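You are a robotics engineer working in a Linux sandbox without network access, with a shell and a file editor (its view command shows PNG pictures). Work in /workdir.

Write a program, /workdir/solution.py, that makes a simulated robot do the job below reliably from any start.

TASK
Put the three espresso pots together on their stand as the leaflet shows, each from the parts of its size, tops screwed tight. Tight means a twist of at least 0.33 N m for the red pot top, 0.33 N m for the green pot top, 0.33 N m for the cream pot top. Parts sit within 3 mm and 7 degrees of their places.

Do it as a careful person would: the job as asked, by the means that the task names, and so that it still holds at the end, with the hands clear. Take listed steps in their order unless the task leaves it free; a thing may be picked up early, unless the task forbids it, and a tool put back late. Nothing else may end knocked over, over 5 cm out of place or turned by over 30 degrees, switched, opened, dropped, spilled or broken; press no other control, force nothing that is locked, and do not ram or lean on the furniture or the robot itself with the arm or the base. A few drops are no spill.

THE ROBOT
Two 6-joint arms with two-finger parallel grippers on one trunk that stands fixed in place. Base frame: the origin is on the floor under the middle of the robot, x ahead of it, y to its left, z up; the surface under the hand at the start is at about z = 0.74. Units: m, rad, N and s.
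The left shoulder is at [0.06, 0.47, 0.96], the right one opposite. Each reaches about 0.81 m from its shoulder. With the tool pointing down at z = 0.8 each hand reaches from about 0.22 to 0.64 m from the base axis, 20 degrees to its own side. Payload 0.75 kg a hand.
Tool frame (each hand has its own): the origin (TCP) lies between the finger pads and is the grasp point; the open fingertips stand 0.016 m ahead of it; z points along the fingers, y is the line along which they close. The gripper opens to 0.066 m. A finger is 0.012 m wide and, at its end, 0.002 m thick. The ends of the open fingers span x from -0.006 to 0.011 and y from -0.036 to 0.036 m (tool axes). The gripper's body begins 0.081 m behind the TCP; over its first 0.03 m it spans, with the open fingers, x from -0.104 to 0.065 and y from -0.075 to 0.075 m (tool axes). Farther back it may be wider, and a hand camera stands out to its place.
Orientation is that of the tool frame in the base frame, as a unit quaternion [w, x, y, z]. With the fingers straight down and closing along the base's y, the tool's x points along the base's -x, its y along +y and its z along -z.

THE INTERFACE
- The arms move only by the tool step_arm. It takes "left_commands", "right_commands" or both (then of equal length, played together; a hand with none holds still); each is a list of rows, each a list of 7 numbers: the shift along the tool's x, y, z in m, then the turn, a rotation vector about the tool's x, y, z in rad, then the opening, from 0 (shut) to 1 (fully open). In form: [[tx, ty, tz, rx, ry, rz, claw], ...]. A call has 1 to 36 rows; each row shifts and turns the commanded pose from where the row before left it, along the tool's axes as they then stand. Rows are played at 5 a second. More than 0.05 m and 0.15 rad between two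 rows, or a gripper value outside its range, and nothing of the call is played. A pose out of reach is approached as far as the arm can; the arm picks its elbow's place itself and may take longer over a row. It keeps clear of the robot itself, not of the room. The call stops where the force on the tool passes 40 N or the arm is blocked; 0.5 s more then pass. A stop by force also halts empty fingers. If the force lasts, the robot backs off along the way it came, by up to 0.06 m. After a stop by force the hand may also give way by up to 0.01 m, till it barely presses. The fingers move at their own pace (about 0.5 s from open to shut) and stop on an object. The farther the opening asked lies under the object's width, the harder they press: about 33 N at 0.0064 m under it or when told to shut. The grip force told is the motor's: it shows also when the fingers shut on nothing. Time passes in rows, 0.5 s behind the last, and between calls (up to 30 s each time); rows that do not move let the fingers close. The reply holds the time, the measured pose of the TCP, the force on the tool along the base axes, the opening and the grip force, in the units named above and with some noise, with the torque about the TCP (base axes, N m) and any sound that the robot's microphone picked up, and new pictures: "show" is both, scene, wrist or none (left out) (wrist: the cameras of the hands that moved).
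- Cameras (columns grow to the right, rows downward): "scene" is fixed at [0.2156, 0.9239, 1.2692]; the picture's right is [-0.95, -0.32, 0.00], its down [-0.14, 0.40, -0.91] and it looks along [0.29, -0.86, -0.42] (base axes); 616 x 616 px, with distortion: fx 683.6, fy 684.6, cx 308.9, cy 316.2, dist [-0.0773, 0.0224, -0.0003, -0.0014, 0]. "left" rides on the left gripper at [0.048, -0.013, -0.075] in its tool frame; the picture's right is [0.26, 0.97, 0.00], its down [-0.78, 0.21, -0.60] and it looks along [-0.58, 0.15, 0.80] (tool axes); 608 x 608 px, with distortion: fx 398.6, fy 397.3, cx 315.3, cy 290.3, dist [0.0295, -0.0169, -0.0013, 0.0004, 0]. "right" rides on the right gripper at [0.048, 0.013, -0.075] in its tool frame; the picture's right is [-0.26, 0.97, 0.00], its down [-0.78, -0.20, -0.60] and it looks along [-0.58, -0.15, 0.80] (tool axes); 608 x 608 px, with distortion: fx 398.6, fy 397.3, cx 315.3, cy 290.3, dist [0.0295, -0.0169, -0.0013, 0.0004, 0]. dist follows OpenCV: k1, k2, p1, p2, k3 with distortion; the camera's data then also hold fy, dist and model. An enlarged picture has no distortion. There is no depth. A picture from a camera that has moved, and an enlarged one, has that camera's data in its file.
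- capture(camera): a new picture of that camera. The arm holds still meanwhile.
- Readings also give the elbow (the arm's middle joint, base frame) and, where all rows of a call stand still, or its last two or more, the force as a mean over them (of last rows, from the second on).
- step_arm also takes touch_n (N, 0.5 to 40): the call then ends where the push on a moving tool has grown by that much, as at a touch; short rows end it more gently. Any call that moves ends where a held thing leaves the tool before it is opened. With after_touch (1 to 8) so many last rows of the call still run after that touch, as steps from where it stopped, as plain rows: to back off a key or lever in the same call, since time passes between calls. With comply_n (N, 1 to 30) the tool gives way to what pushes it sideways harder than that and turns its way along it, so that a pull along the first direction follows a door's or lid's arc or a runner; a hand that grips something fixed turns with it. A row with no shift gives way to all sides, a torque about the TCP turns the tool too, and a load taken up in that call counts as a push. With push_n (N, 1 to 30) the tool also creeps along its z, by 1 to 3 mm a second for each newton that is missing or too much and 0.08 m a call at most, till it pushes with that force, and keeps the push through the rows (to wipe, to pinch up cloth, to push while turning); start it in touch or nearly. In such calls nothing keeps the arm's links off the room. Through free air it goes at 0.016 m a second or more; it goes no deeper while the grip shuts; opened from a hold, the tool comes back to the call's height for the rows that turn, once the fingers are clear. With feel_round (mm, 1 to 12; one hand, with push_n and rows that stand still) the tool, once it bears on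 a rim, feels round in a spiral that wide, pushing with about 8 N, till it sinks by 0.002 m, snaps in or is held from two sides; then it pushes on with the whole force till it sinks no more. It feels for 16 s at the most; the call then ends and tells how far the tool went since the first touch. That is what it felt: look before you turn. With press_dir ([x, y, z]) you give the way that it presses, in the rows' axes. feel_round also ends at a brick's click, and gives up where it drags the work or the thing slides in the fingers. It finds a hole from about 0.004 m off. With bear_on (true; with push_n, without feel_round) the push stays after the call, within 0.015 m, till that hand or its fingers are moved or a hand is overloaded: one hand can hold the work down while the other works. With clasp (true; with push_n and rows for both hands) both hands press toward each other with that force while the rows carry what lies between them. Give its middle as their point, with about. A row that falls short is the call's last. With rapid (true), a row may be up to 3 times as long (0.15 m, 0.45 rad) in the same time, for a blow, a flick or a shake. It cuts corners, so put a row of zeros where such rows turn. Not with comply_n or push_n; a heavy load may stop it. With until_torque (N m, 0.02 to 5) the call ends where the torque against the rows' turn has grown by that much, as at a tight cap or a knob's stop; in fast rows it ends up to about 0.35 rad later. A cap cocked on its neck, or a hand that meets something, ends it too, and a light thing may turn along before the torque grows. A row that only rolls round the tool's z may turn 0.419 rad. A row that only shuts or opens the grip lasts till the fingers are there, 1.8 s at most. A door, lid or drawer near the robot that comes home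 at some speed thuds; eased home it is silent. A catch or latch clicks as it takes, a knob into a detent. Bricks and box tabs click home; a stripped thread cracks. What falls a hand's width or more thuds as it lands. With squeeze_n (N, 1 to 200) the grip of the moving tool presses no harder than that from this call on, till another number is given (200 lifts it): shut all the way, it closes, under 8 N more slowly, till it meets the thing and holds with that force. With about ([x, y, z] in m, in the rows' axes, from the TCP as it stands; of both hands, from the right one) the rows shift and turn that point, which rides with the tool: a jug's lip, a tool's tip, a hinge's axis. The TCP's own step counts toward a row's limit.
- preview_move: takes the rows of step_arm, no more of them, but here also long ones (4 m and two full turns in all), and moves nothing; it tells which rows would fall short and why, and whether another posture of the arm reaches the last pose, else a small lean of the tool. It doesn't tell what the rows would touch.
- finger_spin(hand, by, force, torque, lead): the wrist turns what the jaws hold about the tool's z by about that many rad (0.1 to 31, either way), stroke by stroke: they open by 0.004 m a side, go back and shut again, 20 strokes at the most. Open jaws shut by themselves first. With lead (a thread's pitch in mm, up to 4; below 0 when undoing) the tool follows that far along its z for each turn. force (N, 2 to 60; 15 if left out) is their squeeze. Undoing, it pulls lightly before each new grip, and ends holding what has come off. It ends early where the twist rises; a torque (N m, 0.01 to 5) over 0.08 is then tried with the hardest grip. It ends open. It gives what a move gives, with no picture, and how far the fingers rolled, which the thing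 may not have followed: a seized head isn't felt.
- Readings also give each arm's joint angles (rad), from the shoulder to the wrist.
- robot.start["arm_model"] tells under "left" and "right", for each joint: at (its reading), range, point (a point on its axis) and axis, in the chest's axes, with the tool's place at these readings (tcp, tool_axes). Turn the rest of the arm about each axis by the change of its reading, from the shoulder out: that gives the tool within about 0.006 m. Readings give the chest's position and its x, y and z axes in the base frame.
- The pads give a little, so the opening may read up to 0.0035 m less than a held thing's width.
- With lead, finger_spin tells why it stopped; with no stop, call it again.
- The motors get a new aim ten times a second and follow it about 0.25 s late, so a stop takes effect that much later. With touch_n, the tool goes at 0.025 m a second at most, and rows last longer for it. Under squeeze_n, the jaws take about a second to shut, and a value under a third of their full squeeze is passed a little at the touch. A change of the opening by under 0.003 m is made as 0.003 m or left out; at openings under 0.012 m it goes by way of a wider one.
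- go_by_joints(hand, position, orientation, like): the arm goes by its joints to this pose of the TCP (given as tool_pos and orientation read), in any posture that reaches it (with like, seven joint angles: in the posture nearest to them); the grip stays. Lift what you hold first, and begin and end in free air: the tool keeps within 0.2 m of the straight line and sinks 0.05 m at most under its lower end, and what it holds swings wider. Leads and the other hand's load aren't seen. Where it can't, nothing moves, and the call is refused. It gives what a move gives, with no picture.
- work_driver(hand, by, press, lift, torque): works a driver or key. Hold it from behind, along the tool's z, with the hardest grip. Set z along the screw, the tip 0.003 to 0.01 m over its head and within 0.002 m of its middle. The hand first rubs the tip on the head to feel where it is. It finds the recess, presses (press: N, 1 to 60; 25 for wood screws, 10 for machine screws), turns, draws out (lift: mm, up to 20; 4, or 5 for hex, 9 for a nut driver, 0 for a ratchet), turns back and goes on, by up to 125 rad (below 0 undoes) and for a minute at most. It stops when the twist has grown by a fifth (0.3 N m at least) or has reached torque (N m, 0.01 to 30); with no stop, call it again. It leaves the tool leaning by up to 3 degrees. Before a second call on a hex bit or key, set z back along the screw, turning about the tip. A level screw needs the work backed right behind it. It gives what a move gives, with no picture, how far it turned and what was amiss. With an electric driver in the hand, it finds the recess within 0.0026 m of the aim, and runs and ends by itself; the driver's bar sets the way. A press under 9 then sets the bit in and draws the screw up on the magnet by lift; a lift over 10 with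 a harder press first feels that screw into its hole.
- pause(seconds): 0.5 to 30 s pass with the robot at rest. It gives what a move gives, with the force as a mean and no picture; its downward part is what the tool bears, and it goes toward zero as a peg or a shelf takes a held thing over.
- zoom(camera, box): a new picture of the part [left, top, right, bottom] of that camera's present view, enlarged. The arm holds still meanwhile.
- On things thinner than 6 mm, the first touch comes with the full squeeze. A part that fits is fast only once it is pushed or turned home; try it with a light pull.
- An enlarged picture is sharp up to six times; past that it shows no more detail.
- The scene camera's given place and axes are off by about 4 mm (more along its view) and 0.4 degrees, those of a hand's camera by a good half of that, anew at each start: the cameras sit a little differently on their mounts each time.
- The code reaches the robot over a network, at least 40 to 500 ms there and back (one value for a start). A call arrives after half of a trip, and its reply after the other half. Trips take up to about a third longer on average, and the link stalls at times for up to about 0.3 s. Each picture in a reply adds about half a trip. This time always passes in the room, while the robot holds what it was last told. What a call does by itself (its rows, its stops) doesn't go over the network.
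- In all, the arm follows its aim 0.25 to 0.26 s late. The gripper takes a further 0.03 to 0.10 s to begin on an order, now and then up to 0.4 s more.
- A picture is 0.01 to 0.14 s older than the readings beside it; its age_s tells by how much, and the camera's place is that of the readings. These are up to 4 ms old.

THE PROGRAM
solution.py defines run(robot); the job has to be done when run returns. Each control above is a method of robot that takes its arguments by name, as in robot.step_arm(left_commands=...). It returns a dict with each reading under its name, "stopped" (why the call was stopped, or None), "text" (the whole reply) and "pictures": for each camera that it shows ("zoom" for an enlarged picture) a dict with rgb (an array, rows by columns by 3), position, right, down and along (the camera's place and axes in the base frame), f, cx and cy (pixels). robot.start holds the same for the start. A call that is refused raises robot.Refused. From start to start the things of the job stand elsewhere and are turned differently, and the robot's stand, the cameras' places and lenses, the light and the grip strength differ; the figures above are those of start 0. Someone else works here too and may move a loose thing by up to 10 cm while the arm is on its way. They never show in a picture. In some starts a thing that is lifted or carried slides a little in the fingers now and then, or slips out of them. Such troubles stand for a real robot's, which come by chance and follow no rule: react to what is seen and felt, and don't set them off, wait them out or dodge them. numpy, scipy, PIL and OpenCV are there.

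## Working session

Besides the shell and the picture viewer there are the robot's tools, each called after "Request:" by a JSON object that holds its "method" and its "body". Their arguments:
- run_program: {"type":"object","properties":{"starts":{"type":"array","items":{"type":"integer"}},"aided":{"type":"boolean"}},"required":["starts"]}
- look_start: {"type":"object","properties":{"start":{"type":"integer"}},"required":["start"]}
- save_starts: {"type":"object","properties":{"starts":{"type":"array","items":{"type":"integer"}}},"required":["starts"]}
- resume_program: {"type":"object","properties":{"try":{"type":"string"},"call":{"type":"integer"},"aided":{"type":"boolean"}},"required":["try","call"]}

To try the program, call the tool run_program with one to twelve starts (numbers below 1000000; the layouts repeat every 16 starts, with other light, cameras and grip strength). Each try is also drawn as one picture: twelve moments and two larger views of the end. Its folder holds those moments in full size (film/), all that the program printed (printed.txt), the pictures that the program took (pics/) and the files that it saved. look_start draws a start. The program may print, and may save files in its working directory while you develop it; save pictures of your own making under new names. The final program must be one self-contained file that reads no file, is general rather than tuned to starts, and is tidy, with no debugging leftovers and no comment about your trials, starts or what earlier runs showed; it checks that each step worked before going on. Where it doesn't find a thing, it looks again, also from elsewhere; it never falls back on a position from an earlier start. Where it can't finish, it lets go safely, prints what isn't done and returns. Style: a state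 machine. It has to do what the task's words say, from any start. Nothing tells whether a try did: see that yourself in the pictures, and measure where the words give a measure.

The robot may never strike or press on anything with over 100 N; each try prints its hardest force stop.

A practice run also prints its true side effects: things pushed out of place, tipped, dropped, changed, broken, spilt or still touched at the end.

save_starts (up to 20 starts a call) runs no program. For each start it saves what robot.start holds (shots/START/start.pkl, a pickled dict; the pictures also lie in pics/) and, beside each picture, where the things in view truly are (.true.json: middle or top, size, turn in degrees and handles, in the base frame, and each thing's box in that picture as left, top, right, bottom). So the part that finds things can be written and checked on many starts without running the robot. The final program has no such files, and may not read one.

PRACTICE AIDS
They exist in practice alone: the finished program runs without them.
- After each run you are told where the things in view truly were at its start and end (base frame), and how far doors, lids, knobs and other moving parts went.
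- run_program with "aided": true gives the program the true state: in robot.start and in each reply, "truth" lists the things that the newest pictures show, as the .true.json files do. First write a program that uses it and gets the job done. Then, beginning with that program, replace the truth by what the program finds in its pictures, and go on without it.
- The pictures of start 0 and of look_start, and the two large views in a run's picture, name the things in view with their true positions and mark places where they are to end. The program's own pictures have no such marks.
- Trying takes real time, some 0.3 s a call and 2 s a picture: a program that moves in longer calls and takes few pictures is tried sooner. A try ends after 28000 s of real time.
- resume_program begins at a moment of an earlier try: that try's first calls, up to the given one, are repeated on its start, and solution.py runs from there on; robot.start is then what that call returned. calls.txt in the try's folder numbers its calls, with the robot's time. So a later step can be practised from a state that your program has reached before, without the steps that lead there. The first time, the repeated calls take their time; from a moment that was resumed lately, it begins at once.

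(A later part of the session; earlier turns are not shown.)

View /workdir/v/scenes0.png

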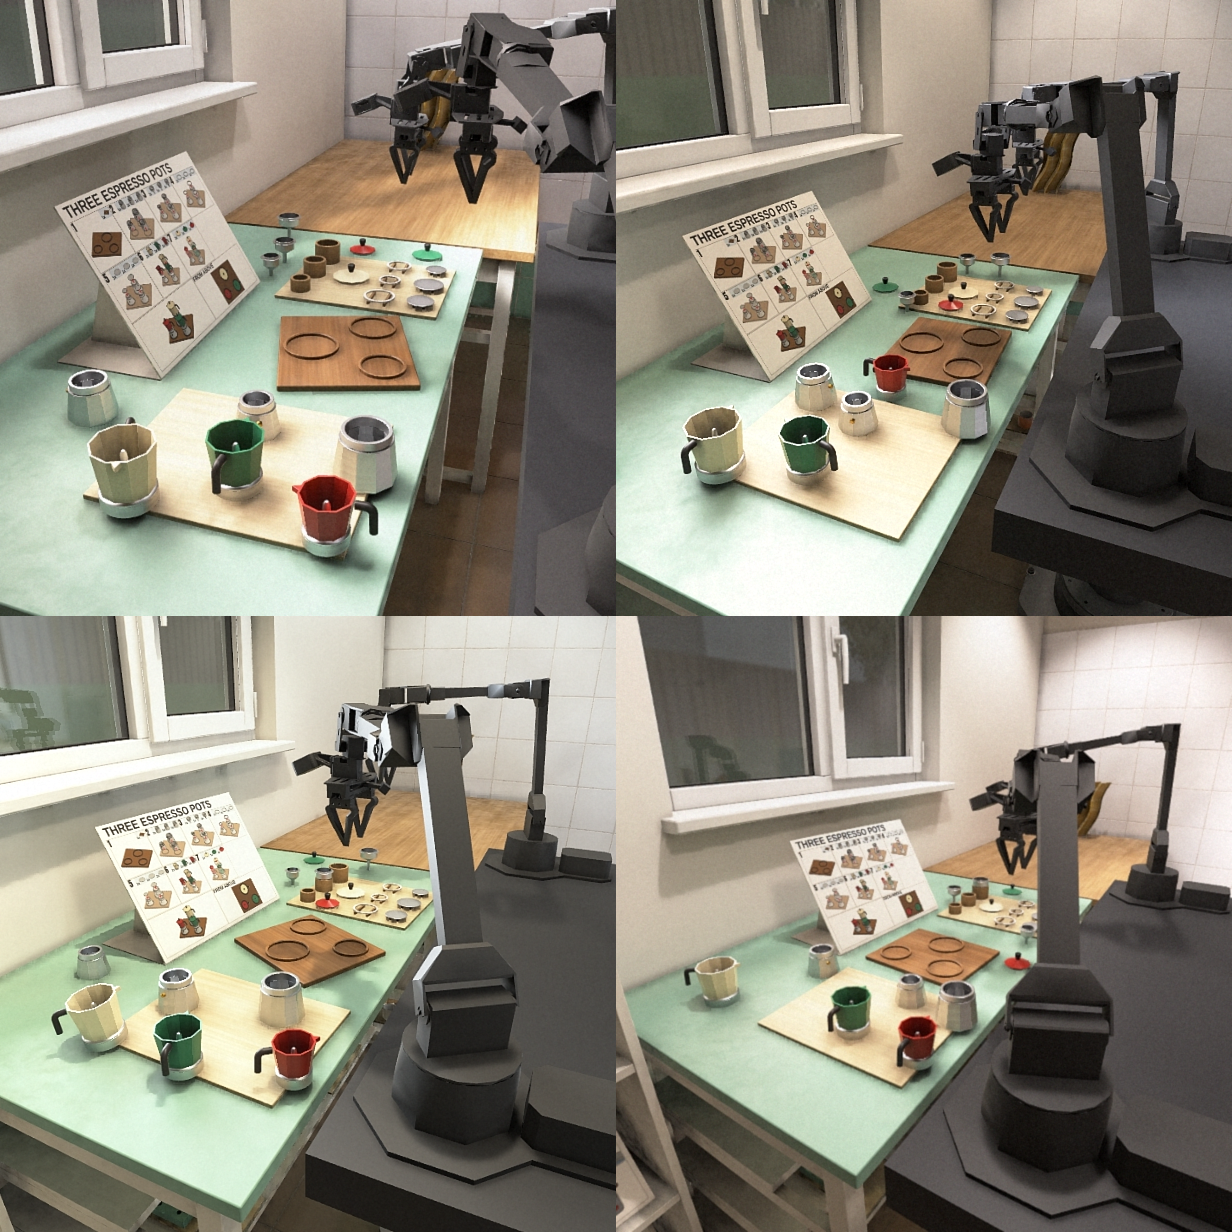

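View /workdir/v/scenes1.png

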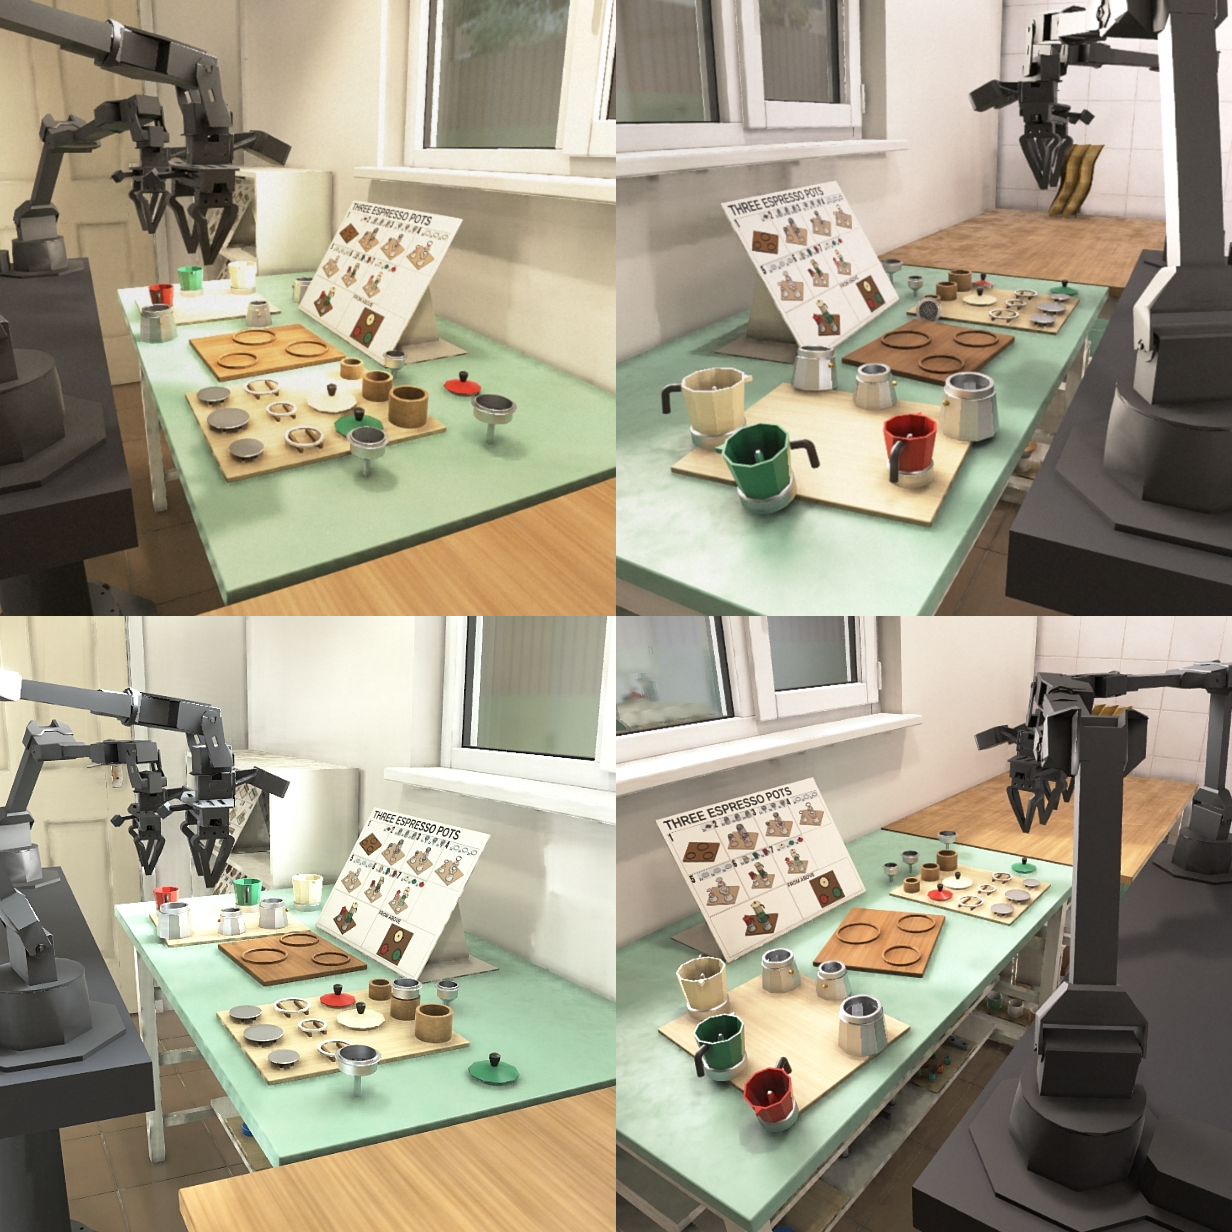

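View /workdir/v/scenes2.png

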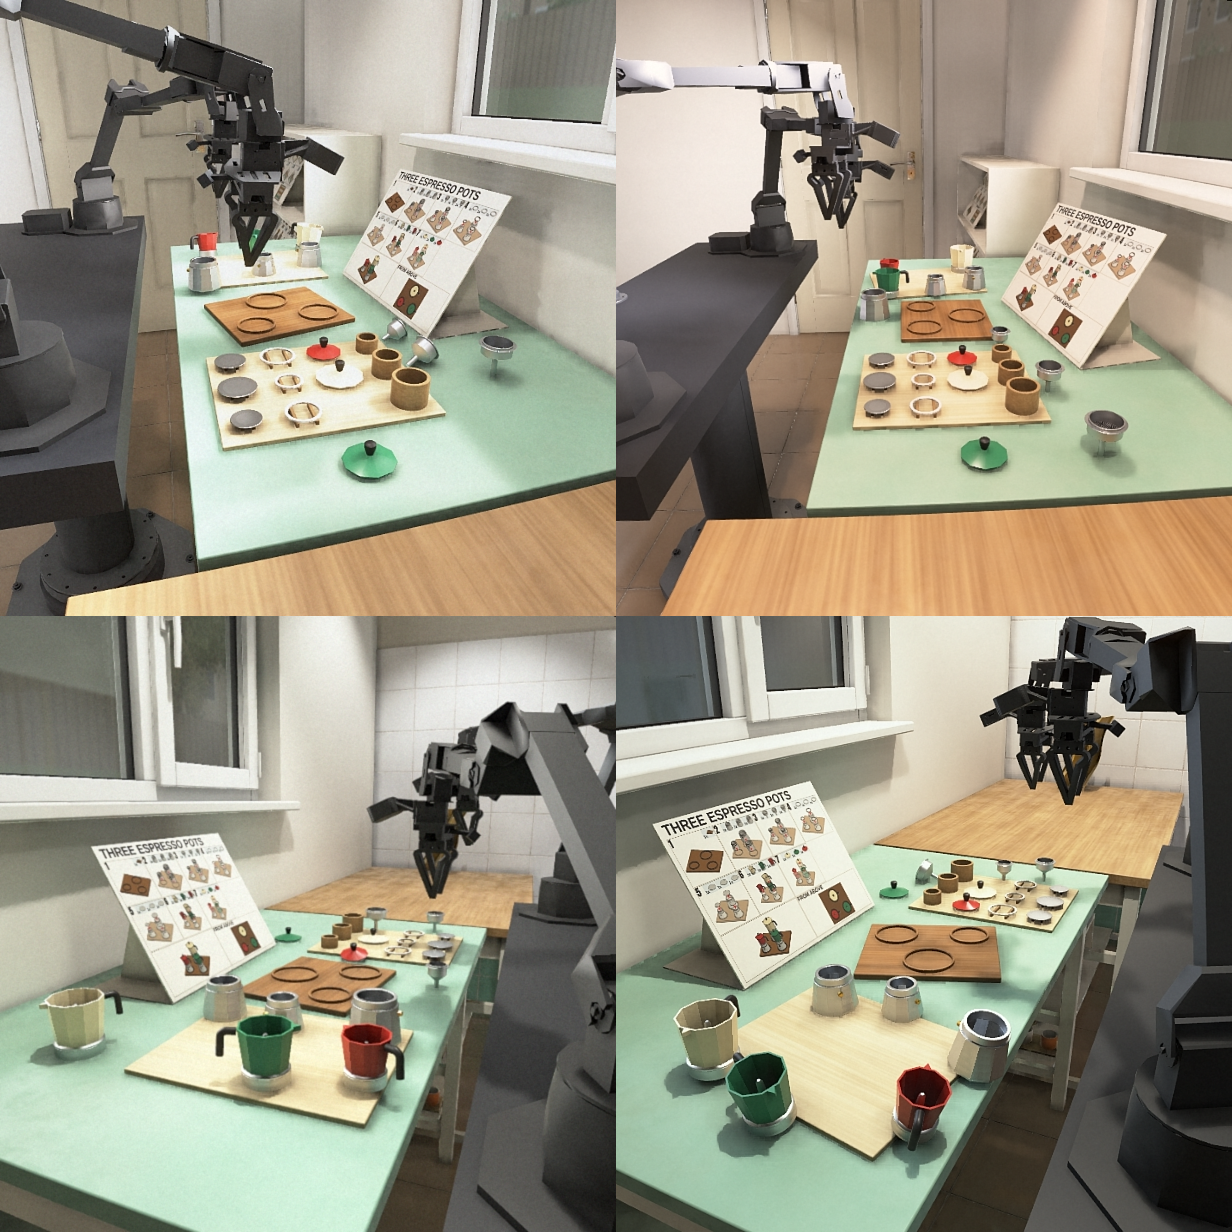

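View /workdir/v/scenes3.png

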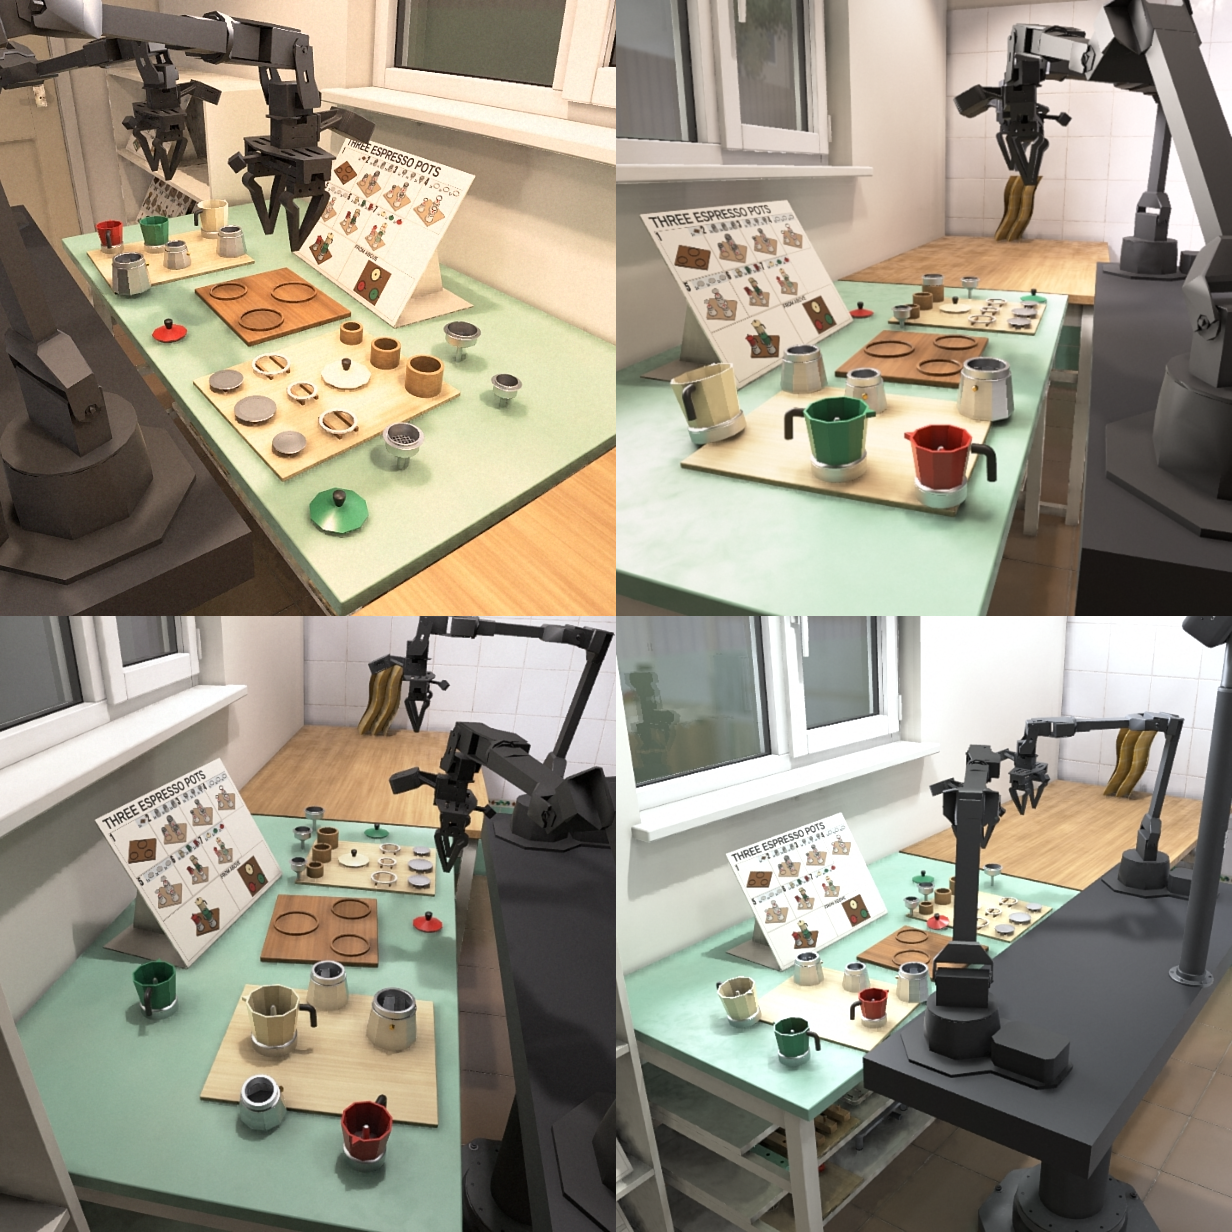

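```bash
cd /workdir; python3 -c "
import json
T={}
for i in range(16):
    names={}
    for c in ['scene','left','right']:
        for t in json.load(open(f'/workdir/shots/{i}/pics/000_{c}.true.json'))['things']:
            names[t['name']]=t
    T[i]=names
for n in T[0]:
    if 'gasket' in n and 'small' not in n: continue
    if 'disc' in n and 'small' not in n: continue
    print(n, T[0][n]['size'])
    for i in range(16):
        t=T[i][n]
        print('  ',i,*['%.3f'%v for v in t['centre']],int(t['yaw']),'T%d'%t['tilt'] if t['tilt'] else '',t['foot_top_z'] if t['tilt'] else '', {k:v for k,v in t.items() if k not in ('name','centre','size','yaw','tilt','foot_top_z','box')} or '',end=';')
        if i%4==3: print()
"
cat > solution.py <<'EOF'
import numpy as np
def run(robot):
    print([k for k in robot.start.keys()])
    for t in robot.start.get('truth',[]): print(t)
    r=robot.zoom(camera='scene',box=[50,145,280,375])
    r=robot.zoom(camera='scene',box=[50,150,170,270])
    r=robot.zoom(camera='scene',box=[120,150,240,270])
    r=robot.zoom(camera='scene',box=[130,250,260,380])
    r=robot.zoom(camera='scene',box=[70,400,200,530])
    r=robot.zoom(camera='scene',box=[280,400,420,570])
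    r=robot.zoom(camera='scene',box=[260,200,460,400])
    r=robot.zoom(camera='left',box=[0,350,330,608])
    r=robot.zoom(camera='left',box=[180,130,370,320])
    r=robot.zoom(camera='left',box=[500,190,608,298])
    r=robot.zoom(camera='right',box=[230,230,430,430])
    r=robot.zoom(camera='right',box=[150,0,400,250])
    print(r['text'])
    print({k:(v if k!='rgb' else v.shape) for k,v in r['pictures']['zoom'].items()})
    print([m for m in dir(robot) if not m.startswith('_')])
EOF
```

```text
pot stand [0.25, 0.217, 0.018]
   0 0.471 -0.042 0.749 -71   ;   1 0.419 0.131 0.749 -86   ;   2 0.449 0.027 0.749 -26   ;   3 0.475 0.012 0.749 176   ;
   4 0.475 -0.082 0.749 2   ;   5 0.474 0.049 0.749 -95   ;   6 0.556 -0.051 0.749 94   ;   7 0.587 0.068 0.749 -70   ;
   8 0.453 -0.057 0.749 14   ;   9 0.575 0.061 0.749 -90   ;   10 0.500 -0.082 0.749 -96   ;   11 0.523 0.002 0.749 21   ;
   12 0.510 -0.046 0.749 -92   ;   13 0.473 0.022 0.749 -87   ;   14 0.509 -0.091 0.749 -84   ;   15 0.419 0.058 0.749 2   ;
small pot boiler [0.061, 0.064, 0.05]
   0 0.518 0.223 0.773 -152   ;   1 0.452 0.428 0.773 -165   ;   2 0.785 0.303 0.765 101   ;   3 0.402 0.219 0.773 91   ;
   4 0.523 0.100 0.765 -14   ;   5 0.465 0.283 0.773 -66   ;   6 0.497 0.152 0.773 -92   ;   7 0.549 0.275 0.773 -168   ;
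   8 0.474 0.209 0.773 -35   ;   9 0.566 0.261 0.773 130   ;   10 0.474 0.140 0.773 144   ;   11 0.472 0.218 0.773 -100   ;
   12 0.427 0.228 0.773 45   ;   13 0.474 0.262 0.773 -156   ;   14 0.504 0.391 0.771 -49 T13 [0.737, 0.805] ;   15 0.447 0.285 0.773 90   ;
small coffee basket [0.044, 0.044, 0.046]
   0 0.712 -0.334 0.763 -54   ;   1 0.583 -0.025 0.763 -112   ;   2 0.661 -0.317 0.763 37   ;   3 0.312 -0.188 0.763 176   ;
   4 0.642 -0.295 0.763 116   ;   5 0.651 -0.269 0.763 -38   ;   6 0.704 -0.402 0.763 66   ;   7 0.754 -0.205 0.763 137   ;
   8 0.638 -0.228 0.754 85 T64 [0.716, 0.792] ;   9 0.679 -0.105 0.763 -106   ;   10 0.294 -0.153 0.763 27   ;   11 0.523 -0.431 0.771 -176   ;
   12 0.634 -0.521 0.763 107   ;   13 0.569 -0.159 0.763 -37   ;   14 0.604 -0.296 0.771 -104   ;   15 0.579 -0.121 0.771 167   ;
small gasket [0.045, 0.045, 0.004]
   0 0.459 -0.348 0.757 -91   ;   1 0.408 -0.160 0.757 -90   ;   2 0.396 -0.289 0.757 -94   ;   3 0.408 -0.360 0.757 -90   ;
   4 0.408 -0.360 0.757 -90   ;   5 0.408 -0.260 0.757 -90   ;   6 0.458 -0.410 0.757 -90   ;   7 0.508 -0.260 0.757 -90   ;
   8 0.408 -0.360 0.757 -90   ;   9 0.508 -0.260 0.757 -90   ;   10 0.408 -0.410 0.757 -90   ;   11 0.458 -0.310 0.757 -90   ;
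   12 0.395 -0.345 0.757 -88   ;   13 0.408 -0.310 0.757 -90   ;   14 0.408 -0.410 0.757 -90   ;   15 0.393 -0.245 0.757 -89   ;
small filter disc [0.045, 0.045, 0.004]
   0 0.377 -0.434 0.757 -91   ;   1 0.328 -0.248 0.757 -90   ;   2 0.310 -0.371 0.757 -94   ;   3 0.328 -0.448 0.757 -90   ;
   4 0.328 -0.448 0.757 -90   ;   5 0.328 -0.348 0.757 -90   ;   6 0.378 -0.498 0.757 -90   ;   7 0.428 -0.348 0.757 -90   ;
   8 0.328 -0.448 0.757 -90   ;   9 0.428 -0.348 0.757 -90   ;   10 0.328 -0.498 0.757 -90   ;   11 0.378 -0.398 0.757 -90   ;
   12 0.318 -0.435 0.757 -88   ;   13 0.328 -0.398 0.757 -90   ;   14 0.328 -0.498 0.757 -90   ;   15 0.314 -0.335 0.757 -89   ;
red pot lid [0.062, 0.059, 0.033]
   0 0.564 -0.542 0.756 -92   ;   1 0.490 -0.072 0.764 -90   ;   2 0.503 -0.199 0.764 -164   ;   3 0.286 -0.056 0.756 70   ;
   4 0.720 -0.384 0.756 -50   ;   5 0.529 -0.398 0.763 79 T16 [0.737, 0.788] ;   6 0.540 -0.322 0.764 -90   ;   7 0.590 -0.172 0.764 -90   ;
   8 0.490 -0.272 0.764 -90   ;   9 0.590 -0.172 0.764 -90   ;   10 0.494 -0.269 0.762 -74 T15 [0.737, 0.788] ;   11 0.540 -0.222 0.764 -90   ;
   12 0.299 -0.056 0.756 -179   ;   13 0.695 -0.228 0.756 -143   ;   14 0.303 -0.147 0.756 -71   ;   15 0.483 -0.104 0.762 82 T15 [0.737, 0.788] ;
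medium pot boiler [0.068, 0.072, 0.058]
   0 0.761 0.249 0.769 99   ;   1 0.555 0.395 0.777 -90   ;   2 0.553 0.332 0.777 174   ;   3 0.647 0.209 0.769 -113   ;
   4 0.701 0.246 0.769 -121   ;   5 0.577 0.264 0.775 -101 T11 [0.738, 0.811] ;   6 0.598 0.166 0.777 63   ;   7 0.647 0.305 0.777 -96   ;
   8 0.607 0.255 0.777 -124   ;   9 0.683 0.308 0.777 -11   ;   10 0.582 0.127 0.777 38   ;   11 0.575 0.243 0.777 -130   ;
   12 0.561 0.226 0.777 101   ;   13 0.594 0.216 0.777 3   ;   14 0.461 0.135 0.777 38   ;   15 0.559 0.319 0.777 -28   ;
medium coffee basket [0.052, 0.052, 0.054]
   0 0.712 -0.418 0.767 77   ;   1 0.542 -0.332 0.767 104   ;   2 0.558 -0.300 0.777 -94   ;   3 0.627 -0.371 0.767 170   ;
   4 0.454 -0.537 0.767 -38   ;   5 0.557 -0.128 0.759 1 T75 [0.717, 0.801] ;   6 0.620 -0.410 0.777 -90   ;   7 0.746 -0.285 0.767 83   ;
   8 0.642 -0.330 0.756 114 T64 [0.716, 0.795] ;   9 0.732 -0.290 0.767 46   ;   10 0.372 -0.595 0.767 -97   ;   11 0.437 -0.488 0.767 45   ;
   12 0.423 -0.536 0.767 159   ;   13 0.493 -0.481 0.767 132   ;   14 0.634 -0.485 0.767 13   ;   15 0.605 -0.230 0.767 -110   ;
green pot lid [0.07, 0.067, 0.033]
   0 0.414 -0.554 0.756 140   ;   1 0.698 -0.132 0.756 84   ;   2 0.696 -0.536 0.756 -64   ;   3 0.505 -0.574 0.756 -41   ;
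   4 0.490 -0.448 0.764 -90   ;   5 0.338 -0.446 0.756 111   ;   6 0.637 -0.631 0.756 87   ;   7 0.495 -0.463 0.756 25   ;
   8 0.464 -0.560 0.756 68   ;   9 0.587 -0.467 0.756 66   ;   10 0.699 -0.373 0.756 -163   ;   11 0.730 -0.248 0.756 95   ;
   12 0.310 -0.558 0.756 80   ;   13 0.329 -0.497 0.756 124   ;   14 0.454 -0.619 0.756 -9   ;   15 0.708 -0.370 0.756 -148   ;
large pot boiler [0.076, 0.08, 0.066]
   0 0.358 0.270 0.781 -4   ;   1 0.296 0.357 0.781 41   ;   2 0.377 0.282 0.781 1   ;   3 0.296 0.226 0.781 36   ;
   4 0.295 0.089 0.773 1   ;   5 0.315 0.302 0.781 145   ;   6 0.377 0.177 0.781 -178   ;   7 0.422 0.360 0.781 70   ;
   8 0.319 0.142 0.781 -88   ;   9 0.400 0.105 0.773 -177   ;   10 0.337 0.125 0.781 -90   ;   11 0.319 0.290 0.779 80 T12 [0.739, 0.82] ;
   12 0.303 0.166 0.781 84   ;   13 0.313 0.220 0.781 168   ;   14 0.350 0.203 0.781 -179   ;   15 0.317 0.246 0.781 125   ;
large coffee basket [0.06, 0.06, 0.062]
   0 0.755 -0.571 0.771 111   ;   1 0.451 -0.350 0.771 -92   ;   2 0.514 -0.535 0.771 -150   ;   3 0.570 -0.448 0.780 -90   ;
   4 0.644 -0.540 0.771 -9   ;   5 0.747 -0.334 0.771 -179   ;   6 0.439 -0.610 0.771 -132   ;   7 0.732 -0.462 0.771 -20   ;
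   8 0.746 -0.402 0.771 -141   ;   9 0.759 -0.474 0.771 -140   ;   10 0.508 -0.500 0.779 -159   ;   11 0.690 -0.371 0.758 -53 T65 [0.707, 0.809] ;
   12 0.669 -0.396 0.771 -153   ;   13 0.570 -0.398 0.780 -90   ;   14 0.628 -0.618 0.771 -113   ;   15 0.512 -0.451 0.771 -168   ;
cream pot lid [0.078, 0.074, 0.033]
   0 0.541 -0.349 0.764 -91   ;   1 0.490 -0.160 0.764 -90   ;   2 0.478 -0.294 0.764 -94   ;   3 0.490 -0.360 0.764 -90   ;
   4 0.490 -0.360 0.764 -90   ;   5 0.490 -0.260 0.764 -90   ;   6 0.540 -0.410 0.764 -90   ;   7 0.590 -0.260 0.764 -90   ;
   8 0.490 -0.360 0.764 -90   ;   9 0.590 -0.260 0.764 -90   ;   10 0.490 -0.410 0.764 -90   ;   11 0.540 -0.310 0.764 -90   ;
   12 0.477 -0.343 0.764 -88   ;   13 0.490 -0.310 0.764 -90   ;   14 0.490 -0.410 0.764 -90   ;   15 0.475 -0.244 0.764 -89   ;
```

Request:
{"method": "run_program", "body": {"starts": [0], "aided": true}}

```text
start 0: the program ran to its end; ended at 3 s after 12 calls; force stops 0; side effects: none; picture: runs/002_start0/film.png
truly, at the start (base frame, m): pot stand middle [0.471, -0.042, 0.749], turned -71.0 degrees; small pot boiler middle [0.518, 0.223, 0.773], turned -152.0 degrees; small coffee basket middle [0.712, -0.334, 0.763], turned -54.0 degrees; small gasket middle [0.459, -0.348, 0.757], turned -91.0 degrees; small filter disc middle [0.377, -0.434, 0.757], turned -91.0 degrees; red pot lid middle [0.564, -0.542, 0.756], turned -92.0 degrees; medium pot boiler middle [0.761, 0.249, 0.769], turned 99.0 degrees; medium coffee basket middle [0.712, -0.418, 0.767], turned 77.0 degrees; medium gasket middle [0.457, -0.436, 0.757], turned -91.0 degrees; medium filter disc middle [0.38, -0.258, 0.757], turned -91.0 degrees; green pot lid middle [0.414, -0.554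, 0.756], turned 140.0 degrees; large pot boiler middle [0.358, 0.27, 0.781], turned -4.0 degrees; large coffee basket middle [0.755, -0.571, 0.771], turned 111.0 degrees; large gasket middle [0.46, -0.26, 0.757], turned -91.0 degrees; large filter disc middle [0.379, -0.346, 0.757], turned -91.0 degrees; cream pot lid middle [0.541, -0.349, 0.764], turned -91.0 degrees
truly, at the end (base frame, m): pot stand middle [0.471, -0.042, 0.749], turned -71.0 degrees; small pot boiler middle [0.518, 0.223, 0.773], turned -152.0 degrees; small coffee basket middle [0.712, -0.334, 0.763], turned -54.0 degrees; small gasket middle [0.459, -0.348, 0.757], turned -91.0 degrees; small filter disc middle [0.377, -0.434, 0.757], turned -91.0 degrees; red pot lid middle [0.564, -0.542, 0.756], turned -92.0 degrees; medium pot boiler middle [0.761, 0.249, 0.769], turned 99.0 degrees; medium coffee basket middle [0.712, -0.418, 0.767], turned 77.0 degrees; medium gasket middle [0.457, -0.436, 0.757], turned -91.0 degrees; medium filter disc middle [0.38, -0.258, 0.757], turned -91.0 degrees; green pot lid middle [0.414, -0.554, 0.756], turned 140.0 degrees; large pot boiler middle [0.358, 0.27, 0.781], turned -4.0 degrees; large coffee basket middle [0.755, -0.571, 0.771], turned 111.0 degrees; large gasket middle [0.46, -0.26, 0.757], turned -91.0 degrees; large filter disc middle [0.379, -0.346, 0.757], turned -91.0 degrees; cream pot lid middle [0.541, -0.349, 0.764], turned -91.0 degrees
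re': [0.518, 0.223, 0.773], 'size': [0.061, 0.064, 0.05], 'yaw': -152.0, 'tilt': 0, 'foot_top_z': [0.748, 0.798]}
{'name': 'small coffee basket', 'centre': [0.712, -0.334, 0.763], 'size': [0.044, 0.044, 0.046], 'yaw': -54.0, 'tilt': 0, 'foot_top_z': [0.74, 0.786]}
{'name': 'small gasket', 'centre': [0.459, -0.348, 0.757], 'size': [0.045, 0.045, 0.004], 'yaw': -91.0, 'tilt': 0, 'foot_top_z': [0.755, 0.758]}
{'name': 'small filter disc', 'centre': [0.377, -0.434, 0.757], 'size': [0.045, 0.045, 0.004], 'yaw': -91.0, 'tilt': 0, 'foot_top_z': [0.755, 0.759]}
{'name': 'red pot lid', 'centre': [0.564, -0.542, 0.756], 'size': [0.062, 0.059, 0.033], 'yaw': -92.0, 'tilt': 0, 'foot_top_z': [0.74, 0.773]}
{'name': 'medium pot boiler', 'centre': [0.761, 0.249, 0.769], 'size': [0.068, 0.072, 0.058], 'yaw': 99.0, 'tilt': 0, 'foot_top_z': [0.74, 0.798]}
{'name': 'medium coffee basket', 'centre': [0.712, -0.418, 0.767], 'size': [0.052, 0.052, 0.054], 'yaw': 77.0, 'tilt': 0, 'foot_top_z': [0.74, 0.794]}
{'name': 'medium gasket', 'centre': [0.457, -0.436, 0.757], 'size': [0.053, 0.053, 0.004], 'yaw': -91.0, 'tilt': 0, 'foot_top_z': [0.755, 0.758]}
{'name': 'medium filter disc', 'centre': [0.38, -0.258, 0.757], 'size': [0.053, 0.053, 0.004], 'yaw': -91.0, 'tilt': 0, 'foot_top_z': [0.755, 0.759]}
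{'name': 'green pot lid', 'centre': [0.414, -0.554, 0.756], 'size': [0.07, 0.067, 0.033], 'yaw': 140.0, 'tilt': 0, 'foot_top_z': [0.74, 0.773]}
{'name': 'large pot boiler', 'centre': [0.358, 0.27, 0.781], 'size': [0.076, 0.08, 0.066], 'yaw': -4.0, 'tilt': 0, 'foot_top_z': [0.748, 0.814]}
{'name': 'large coffee basket', 'centre': [0.755, -0.571, 0.771], 'size': [0.06, 0.06, 0.062], 'yaw': 111.0, 'tilt': 0, 'foot_top_z': [0.74, 0.802]}
{'name': 'large gasket', 'centre': [0.46, -0.26, 0.757], 'size': [0.061, 0.061, 0.004], 'yaw': -91.0, 'tilt': 0, 'foot_top_z': [0.755, 0.758]}
{'name': 'large filter disc', 'centre': [0.379, -0.346, 0.757], 'size': [0.061, 0.061, 0.004], 'yaw': -91.0, 'tilt': 0, 'foot_top_z': [0.755, 0.759]}
{'name': 'cream pot lid', 'centre': [0.541, -0.349, 0.764], 'size': [0.078, 0.074, 0.033], 'yaw': -91.0, 'tilt': 0, 'foot_top_z': [0.748, 0.781]}
2.44 times; it has an f, cx and cy of its own
{'position': array([ 0.3929, -0.3441,  1.0553]), 'right': array([ 0.2565,  0.9666, -0.0026]), 'down': array([ 0.7798, -0.2054,  0.5914]), 'along': array([ 0.5711, -0.1537, -0.8064]), 'f': 972.8, 'cx': 401.5, 'cy': 703.6, 'age_s': 0.014, 'rgb': (608, 608, 3)}
['Refused', 'start']
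```

```bash
cd /workdir; ls -R runs/002_start0 | head -80; cat runs/002_start0/calls.txt; head -c 1500 runs/002_start0/printed.txt
cat > mont.py <<'EOF'
import sys
from PIL import Image, ImageDraw
def mont(files,out,cols=2,size=None):
    ims=[Image.open(f).convert('RGB') for f in files]
    if size: ims=[i.resize((size,int(size*i.size[1]/i.size[0])),Image.LANCZOS) for i in ims]
    w=max(i.size[0] for i in ims);h=max(i.size[1] for i in ims)
    rows=(len(ims)+cols-1)//cols
    m=Image.new('RGB',(w*cols,h*rows))
    d=ImageDraw.Draw(m)
    for k,i in enumerate(ims):
        m.paste(i,(w*(k%cols),h*(k//cols)))
        d.text((w*(k%cols)+3,h*(k//cols)+3),files[k].split('/')[-1],fill=(255,255,0))
    m.save(out)
if __name__=='__main__':
    mont(sys.argv[4:],sys.argv[1],int(sys.argv[2]),int(sys.argv[3]) or None)
EOF
```

```text
runs/002_start0:
calls.txt
film
film.png
pics
printed.txt
solution.py

runs/002_start0/film:
00_0s.png
01_0s.png
02_0s.png
03_0s.png
04_0s.png
05_0s.png
06_3s.png
07_3s.png
08_3s.png
09_3s.png
10_3s.png
11_3s.png

runs/002_start0/pics:
000_left.json
000_left.png
000_right.json
000_right.png
000_scene.json
000_scene.png
001_zoom.json
001_zoom.png
002_zoom.json
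002_zoom.png
003_zoom.json
003_zoom.png
004_zoom.json
004_zoom.png
005_zoom.json
005_zoom.png
006_zoom.json
006_zoom.png
007_zoom.json
007_zoom.png
008_zoom.json
008_zoom.png
009_zoom.json
009_zoom.png
010_zoom.json
010_zoom.png
011_zoom.json
011_zoom.png
012_zoom.json
012_zoom.png
1 0.1 s zoom
2 0.4 s zoom
3 0.6 s zoom
4 0.9 s zoom
5 1.2 s zoom
6 1.4 s zoom
7 1.7 s zoom
8 1.9 s zoom
9 2.2 s zoom
10 2.5 s zoom
11 2.7 s zoom
12 2.9 s zoom
['stopped', 'text', 'time_s', 'left_tool_pos', 'left_orientation', 'left_force', 'left_wrist_torque', 'left_opening', 'left_grasp_force', 'left_joint angles', 'left_elbow', 'right_tool_pos', 'right_orientation', 'right_force', 'right_wrist_torque', 'right_opening', 'right_grasp_force', 'right_joint angles', 'right_elbow', 'chest position', 'chest axes', 'truth', 'pictures', 'arm_model']
{'name': 'pot stand', 'centre': [0.471, -0.042, 0.749], 'size': [0.25, 0.217, 0.018], 'yaw': -71.0, 'tilt': 0, 'foot_top_z': [0.74, 0.758]}
{'name': 'small pot boiler', 'centre': [0.518, 0.223, 0.773], 'size': [0.061, 0.064, 0.05], 'yaw': -152.0, 'tilt': 0, 'foot_top_z': [0.748, 0.798]}
{'name': 'small coffee basket', 'centre': [0.712, -0.334, 0.763], 'size': [0.044, 0.044, 0.046], 'yaw': -54.0, 'tilt': 0, 'foot_top_z': [0.74, 0.786]}
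{'name': 'small gasket', 'centre': [0.459, -0.348, 0.757], 'size': [0.045, 0.045, 0.004], 'yaw': -91.0, 'tilt': 0, 'foot_top_z': [0.755, 0.758]}
{'name': 'small filter disc', 'centre': [0.377, -0.434, 0.757], 'size': [0.045, 0.045, 0.004], 'yaw': -91.0, 'tilt': 0, 'foot_top_z': [0.755, 0.759]}
{'name': 'red pot lid', 'centre': [0.564, -0.542, 0.756], 'size': [0.062, 0.059, 0.033], 'yaw': -92.0, 'tilt': 0, 'foot_top_z': [0.74, 0.773]}
{'name': 'medium pot boiler', 'centre': [0.761, 0.249, 0.769], 'size': [0.068, 0.072, 0.058], 'yaw': 99.0, 'tilt': 0, 'foot_top_z': [0.74, 0.798]}
{'name': 'medium coffee basket', 'centre': [0.712, -0.418, 0.767], 'size': [0.052, 0.0
```

```bash
cd /workdir; P=runs/002_start0/pics; python3 mont.py v/a.png 2 0 $P/00[1-4]_zoom.png; python3 mont.py v/b.png 2 0 $P/00[5-8]_zoom.png;  python3 mont.py v/c.png 2 0 $P/009_zoom.png $P/01[0-2]_zoom.png
```

```text
(no output)
```

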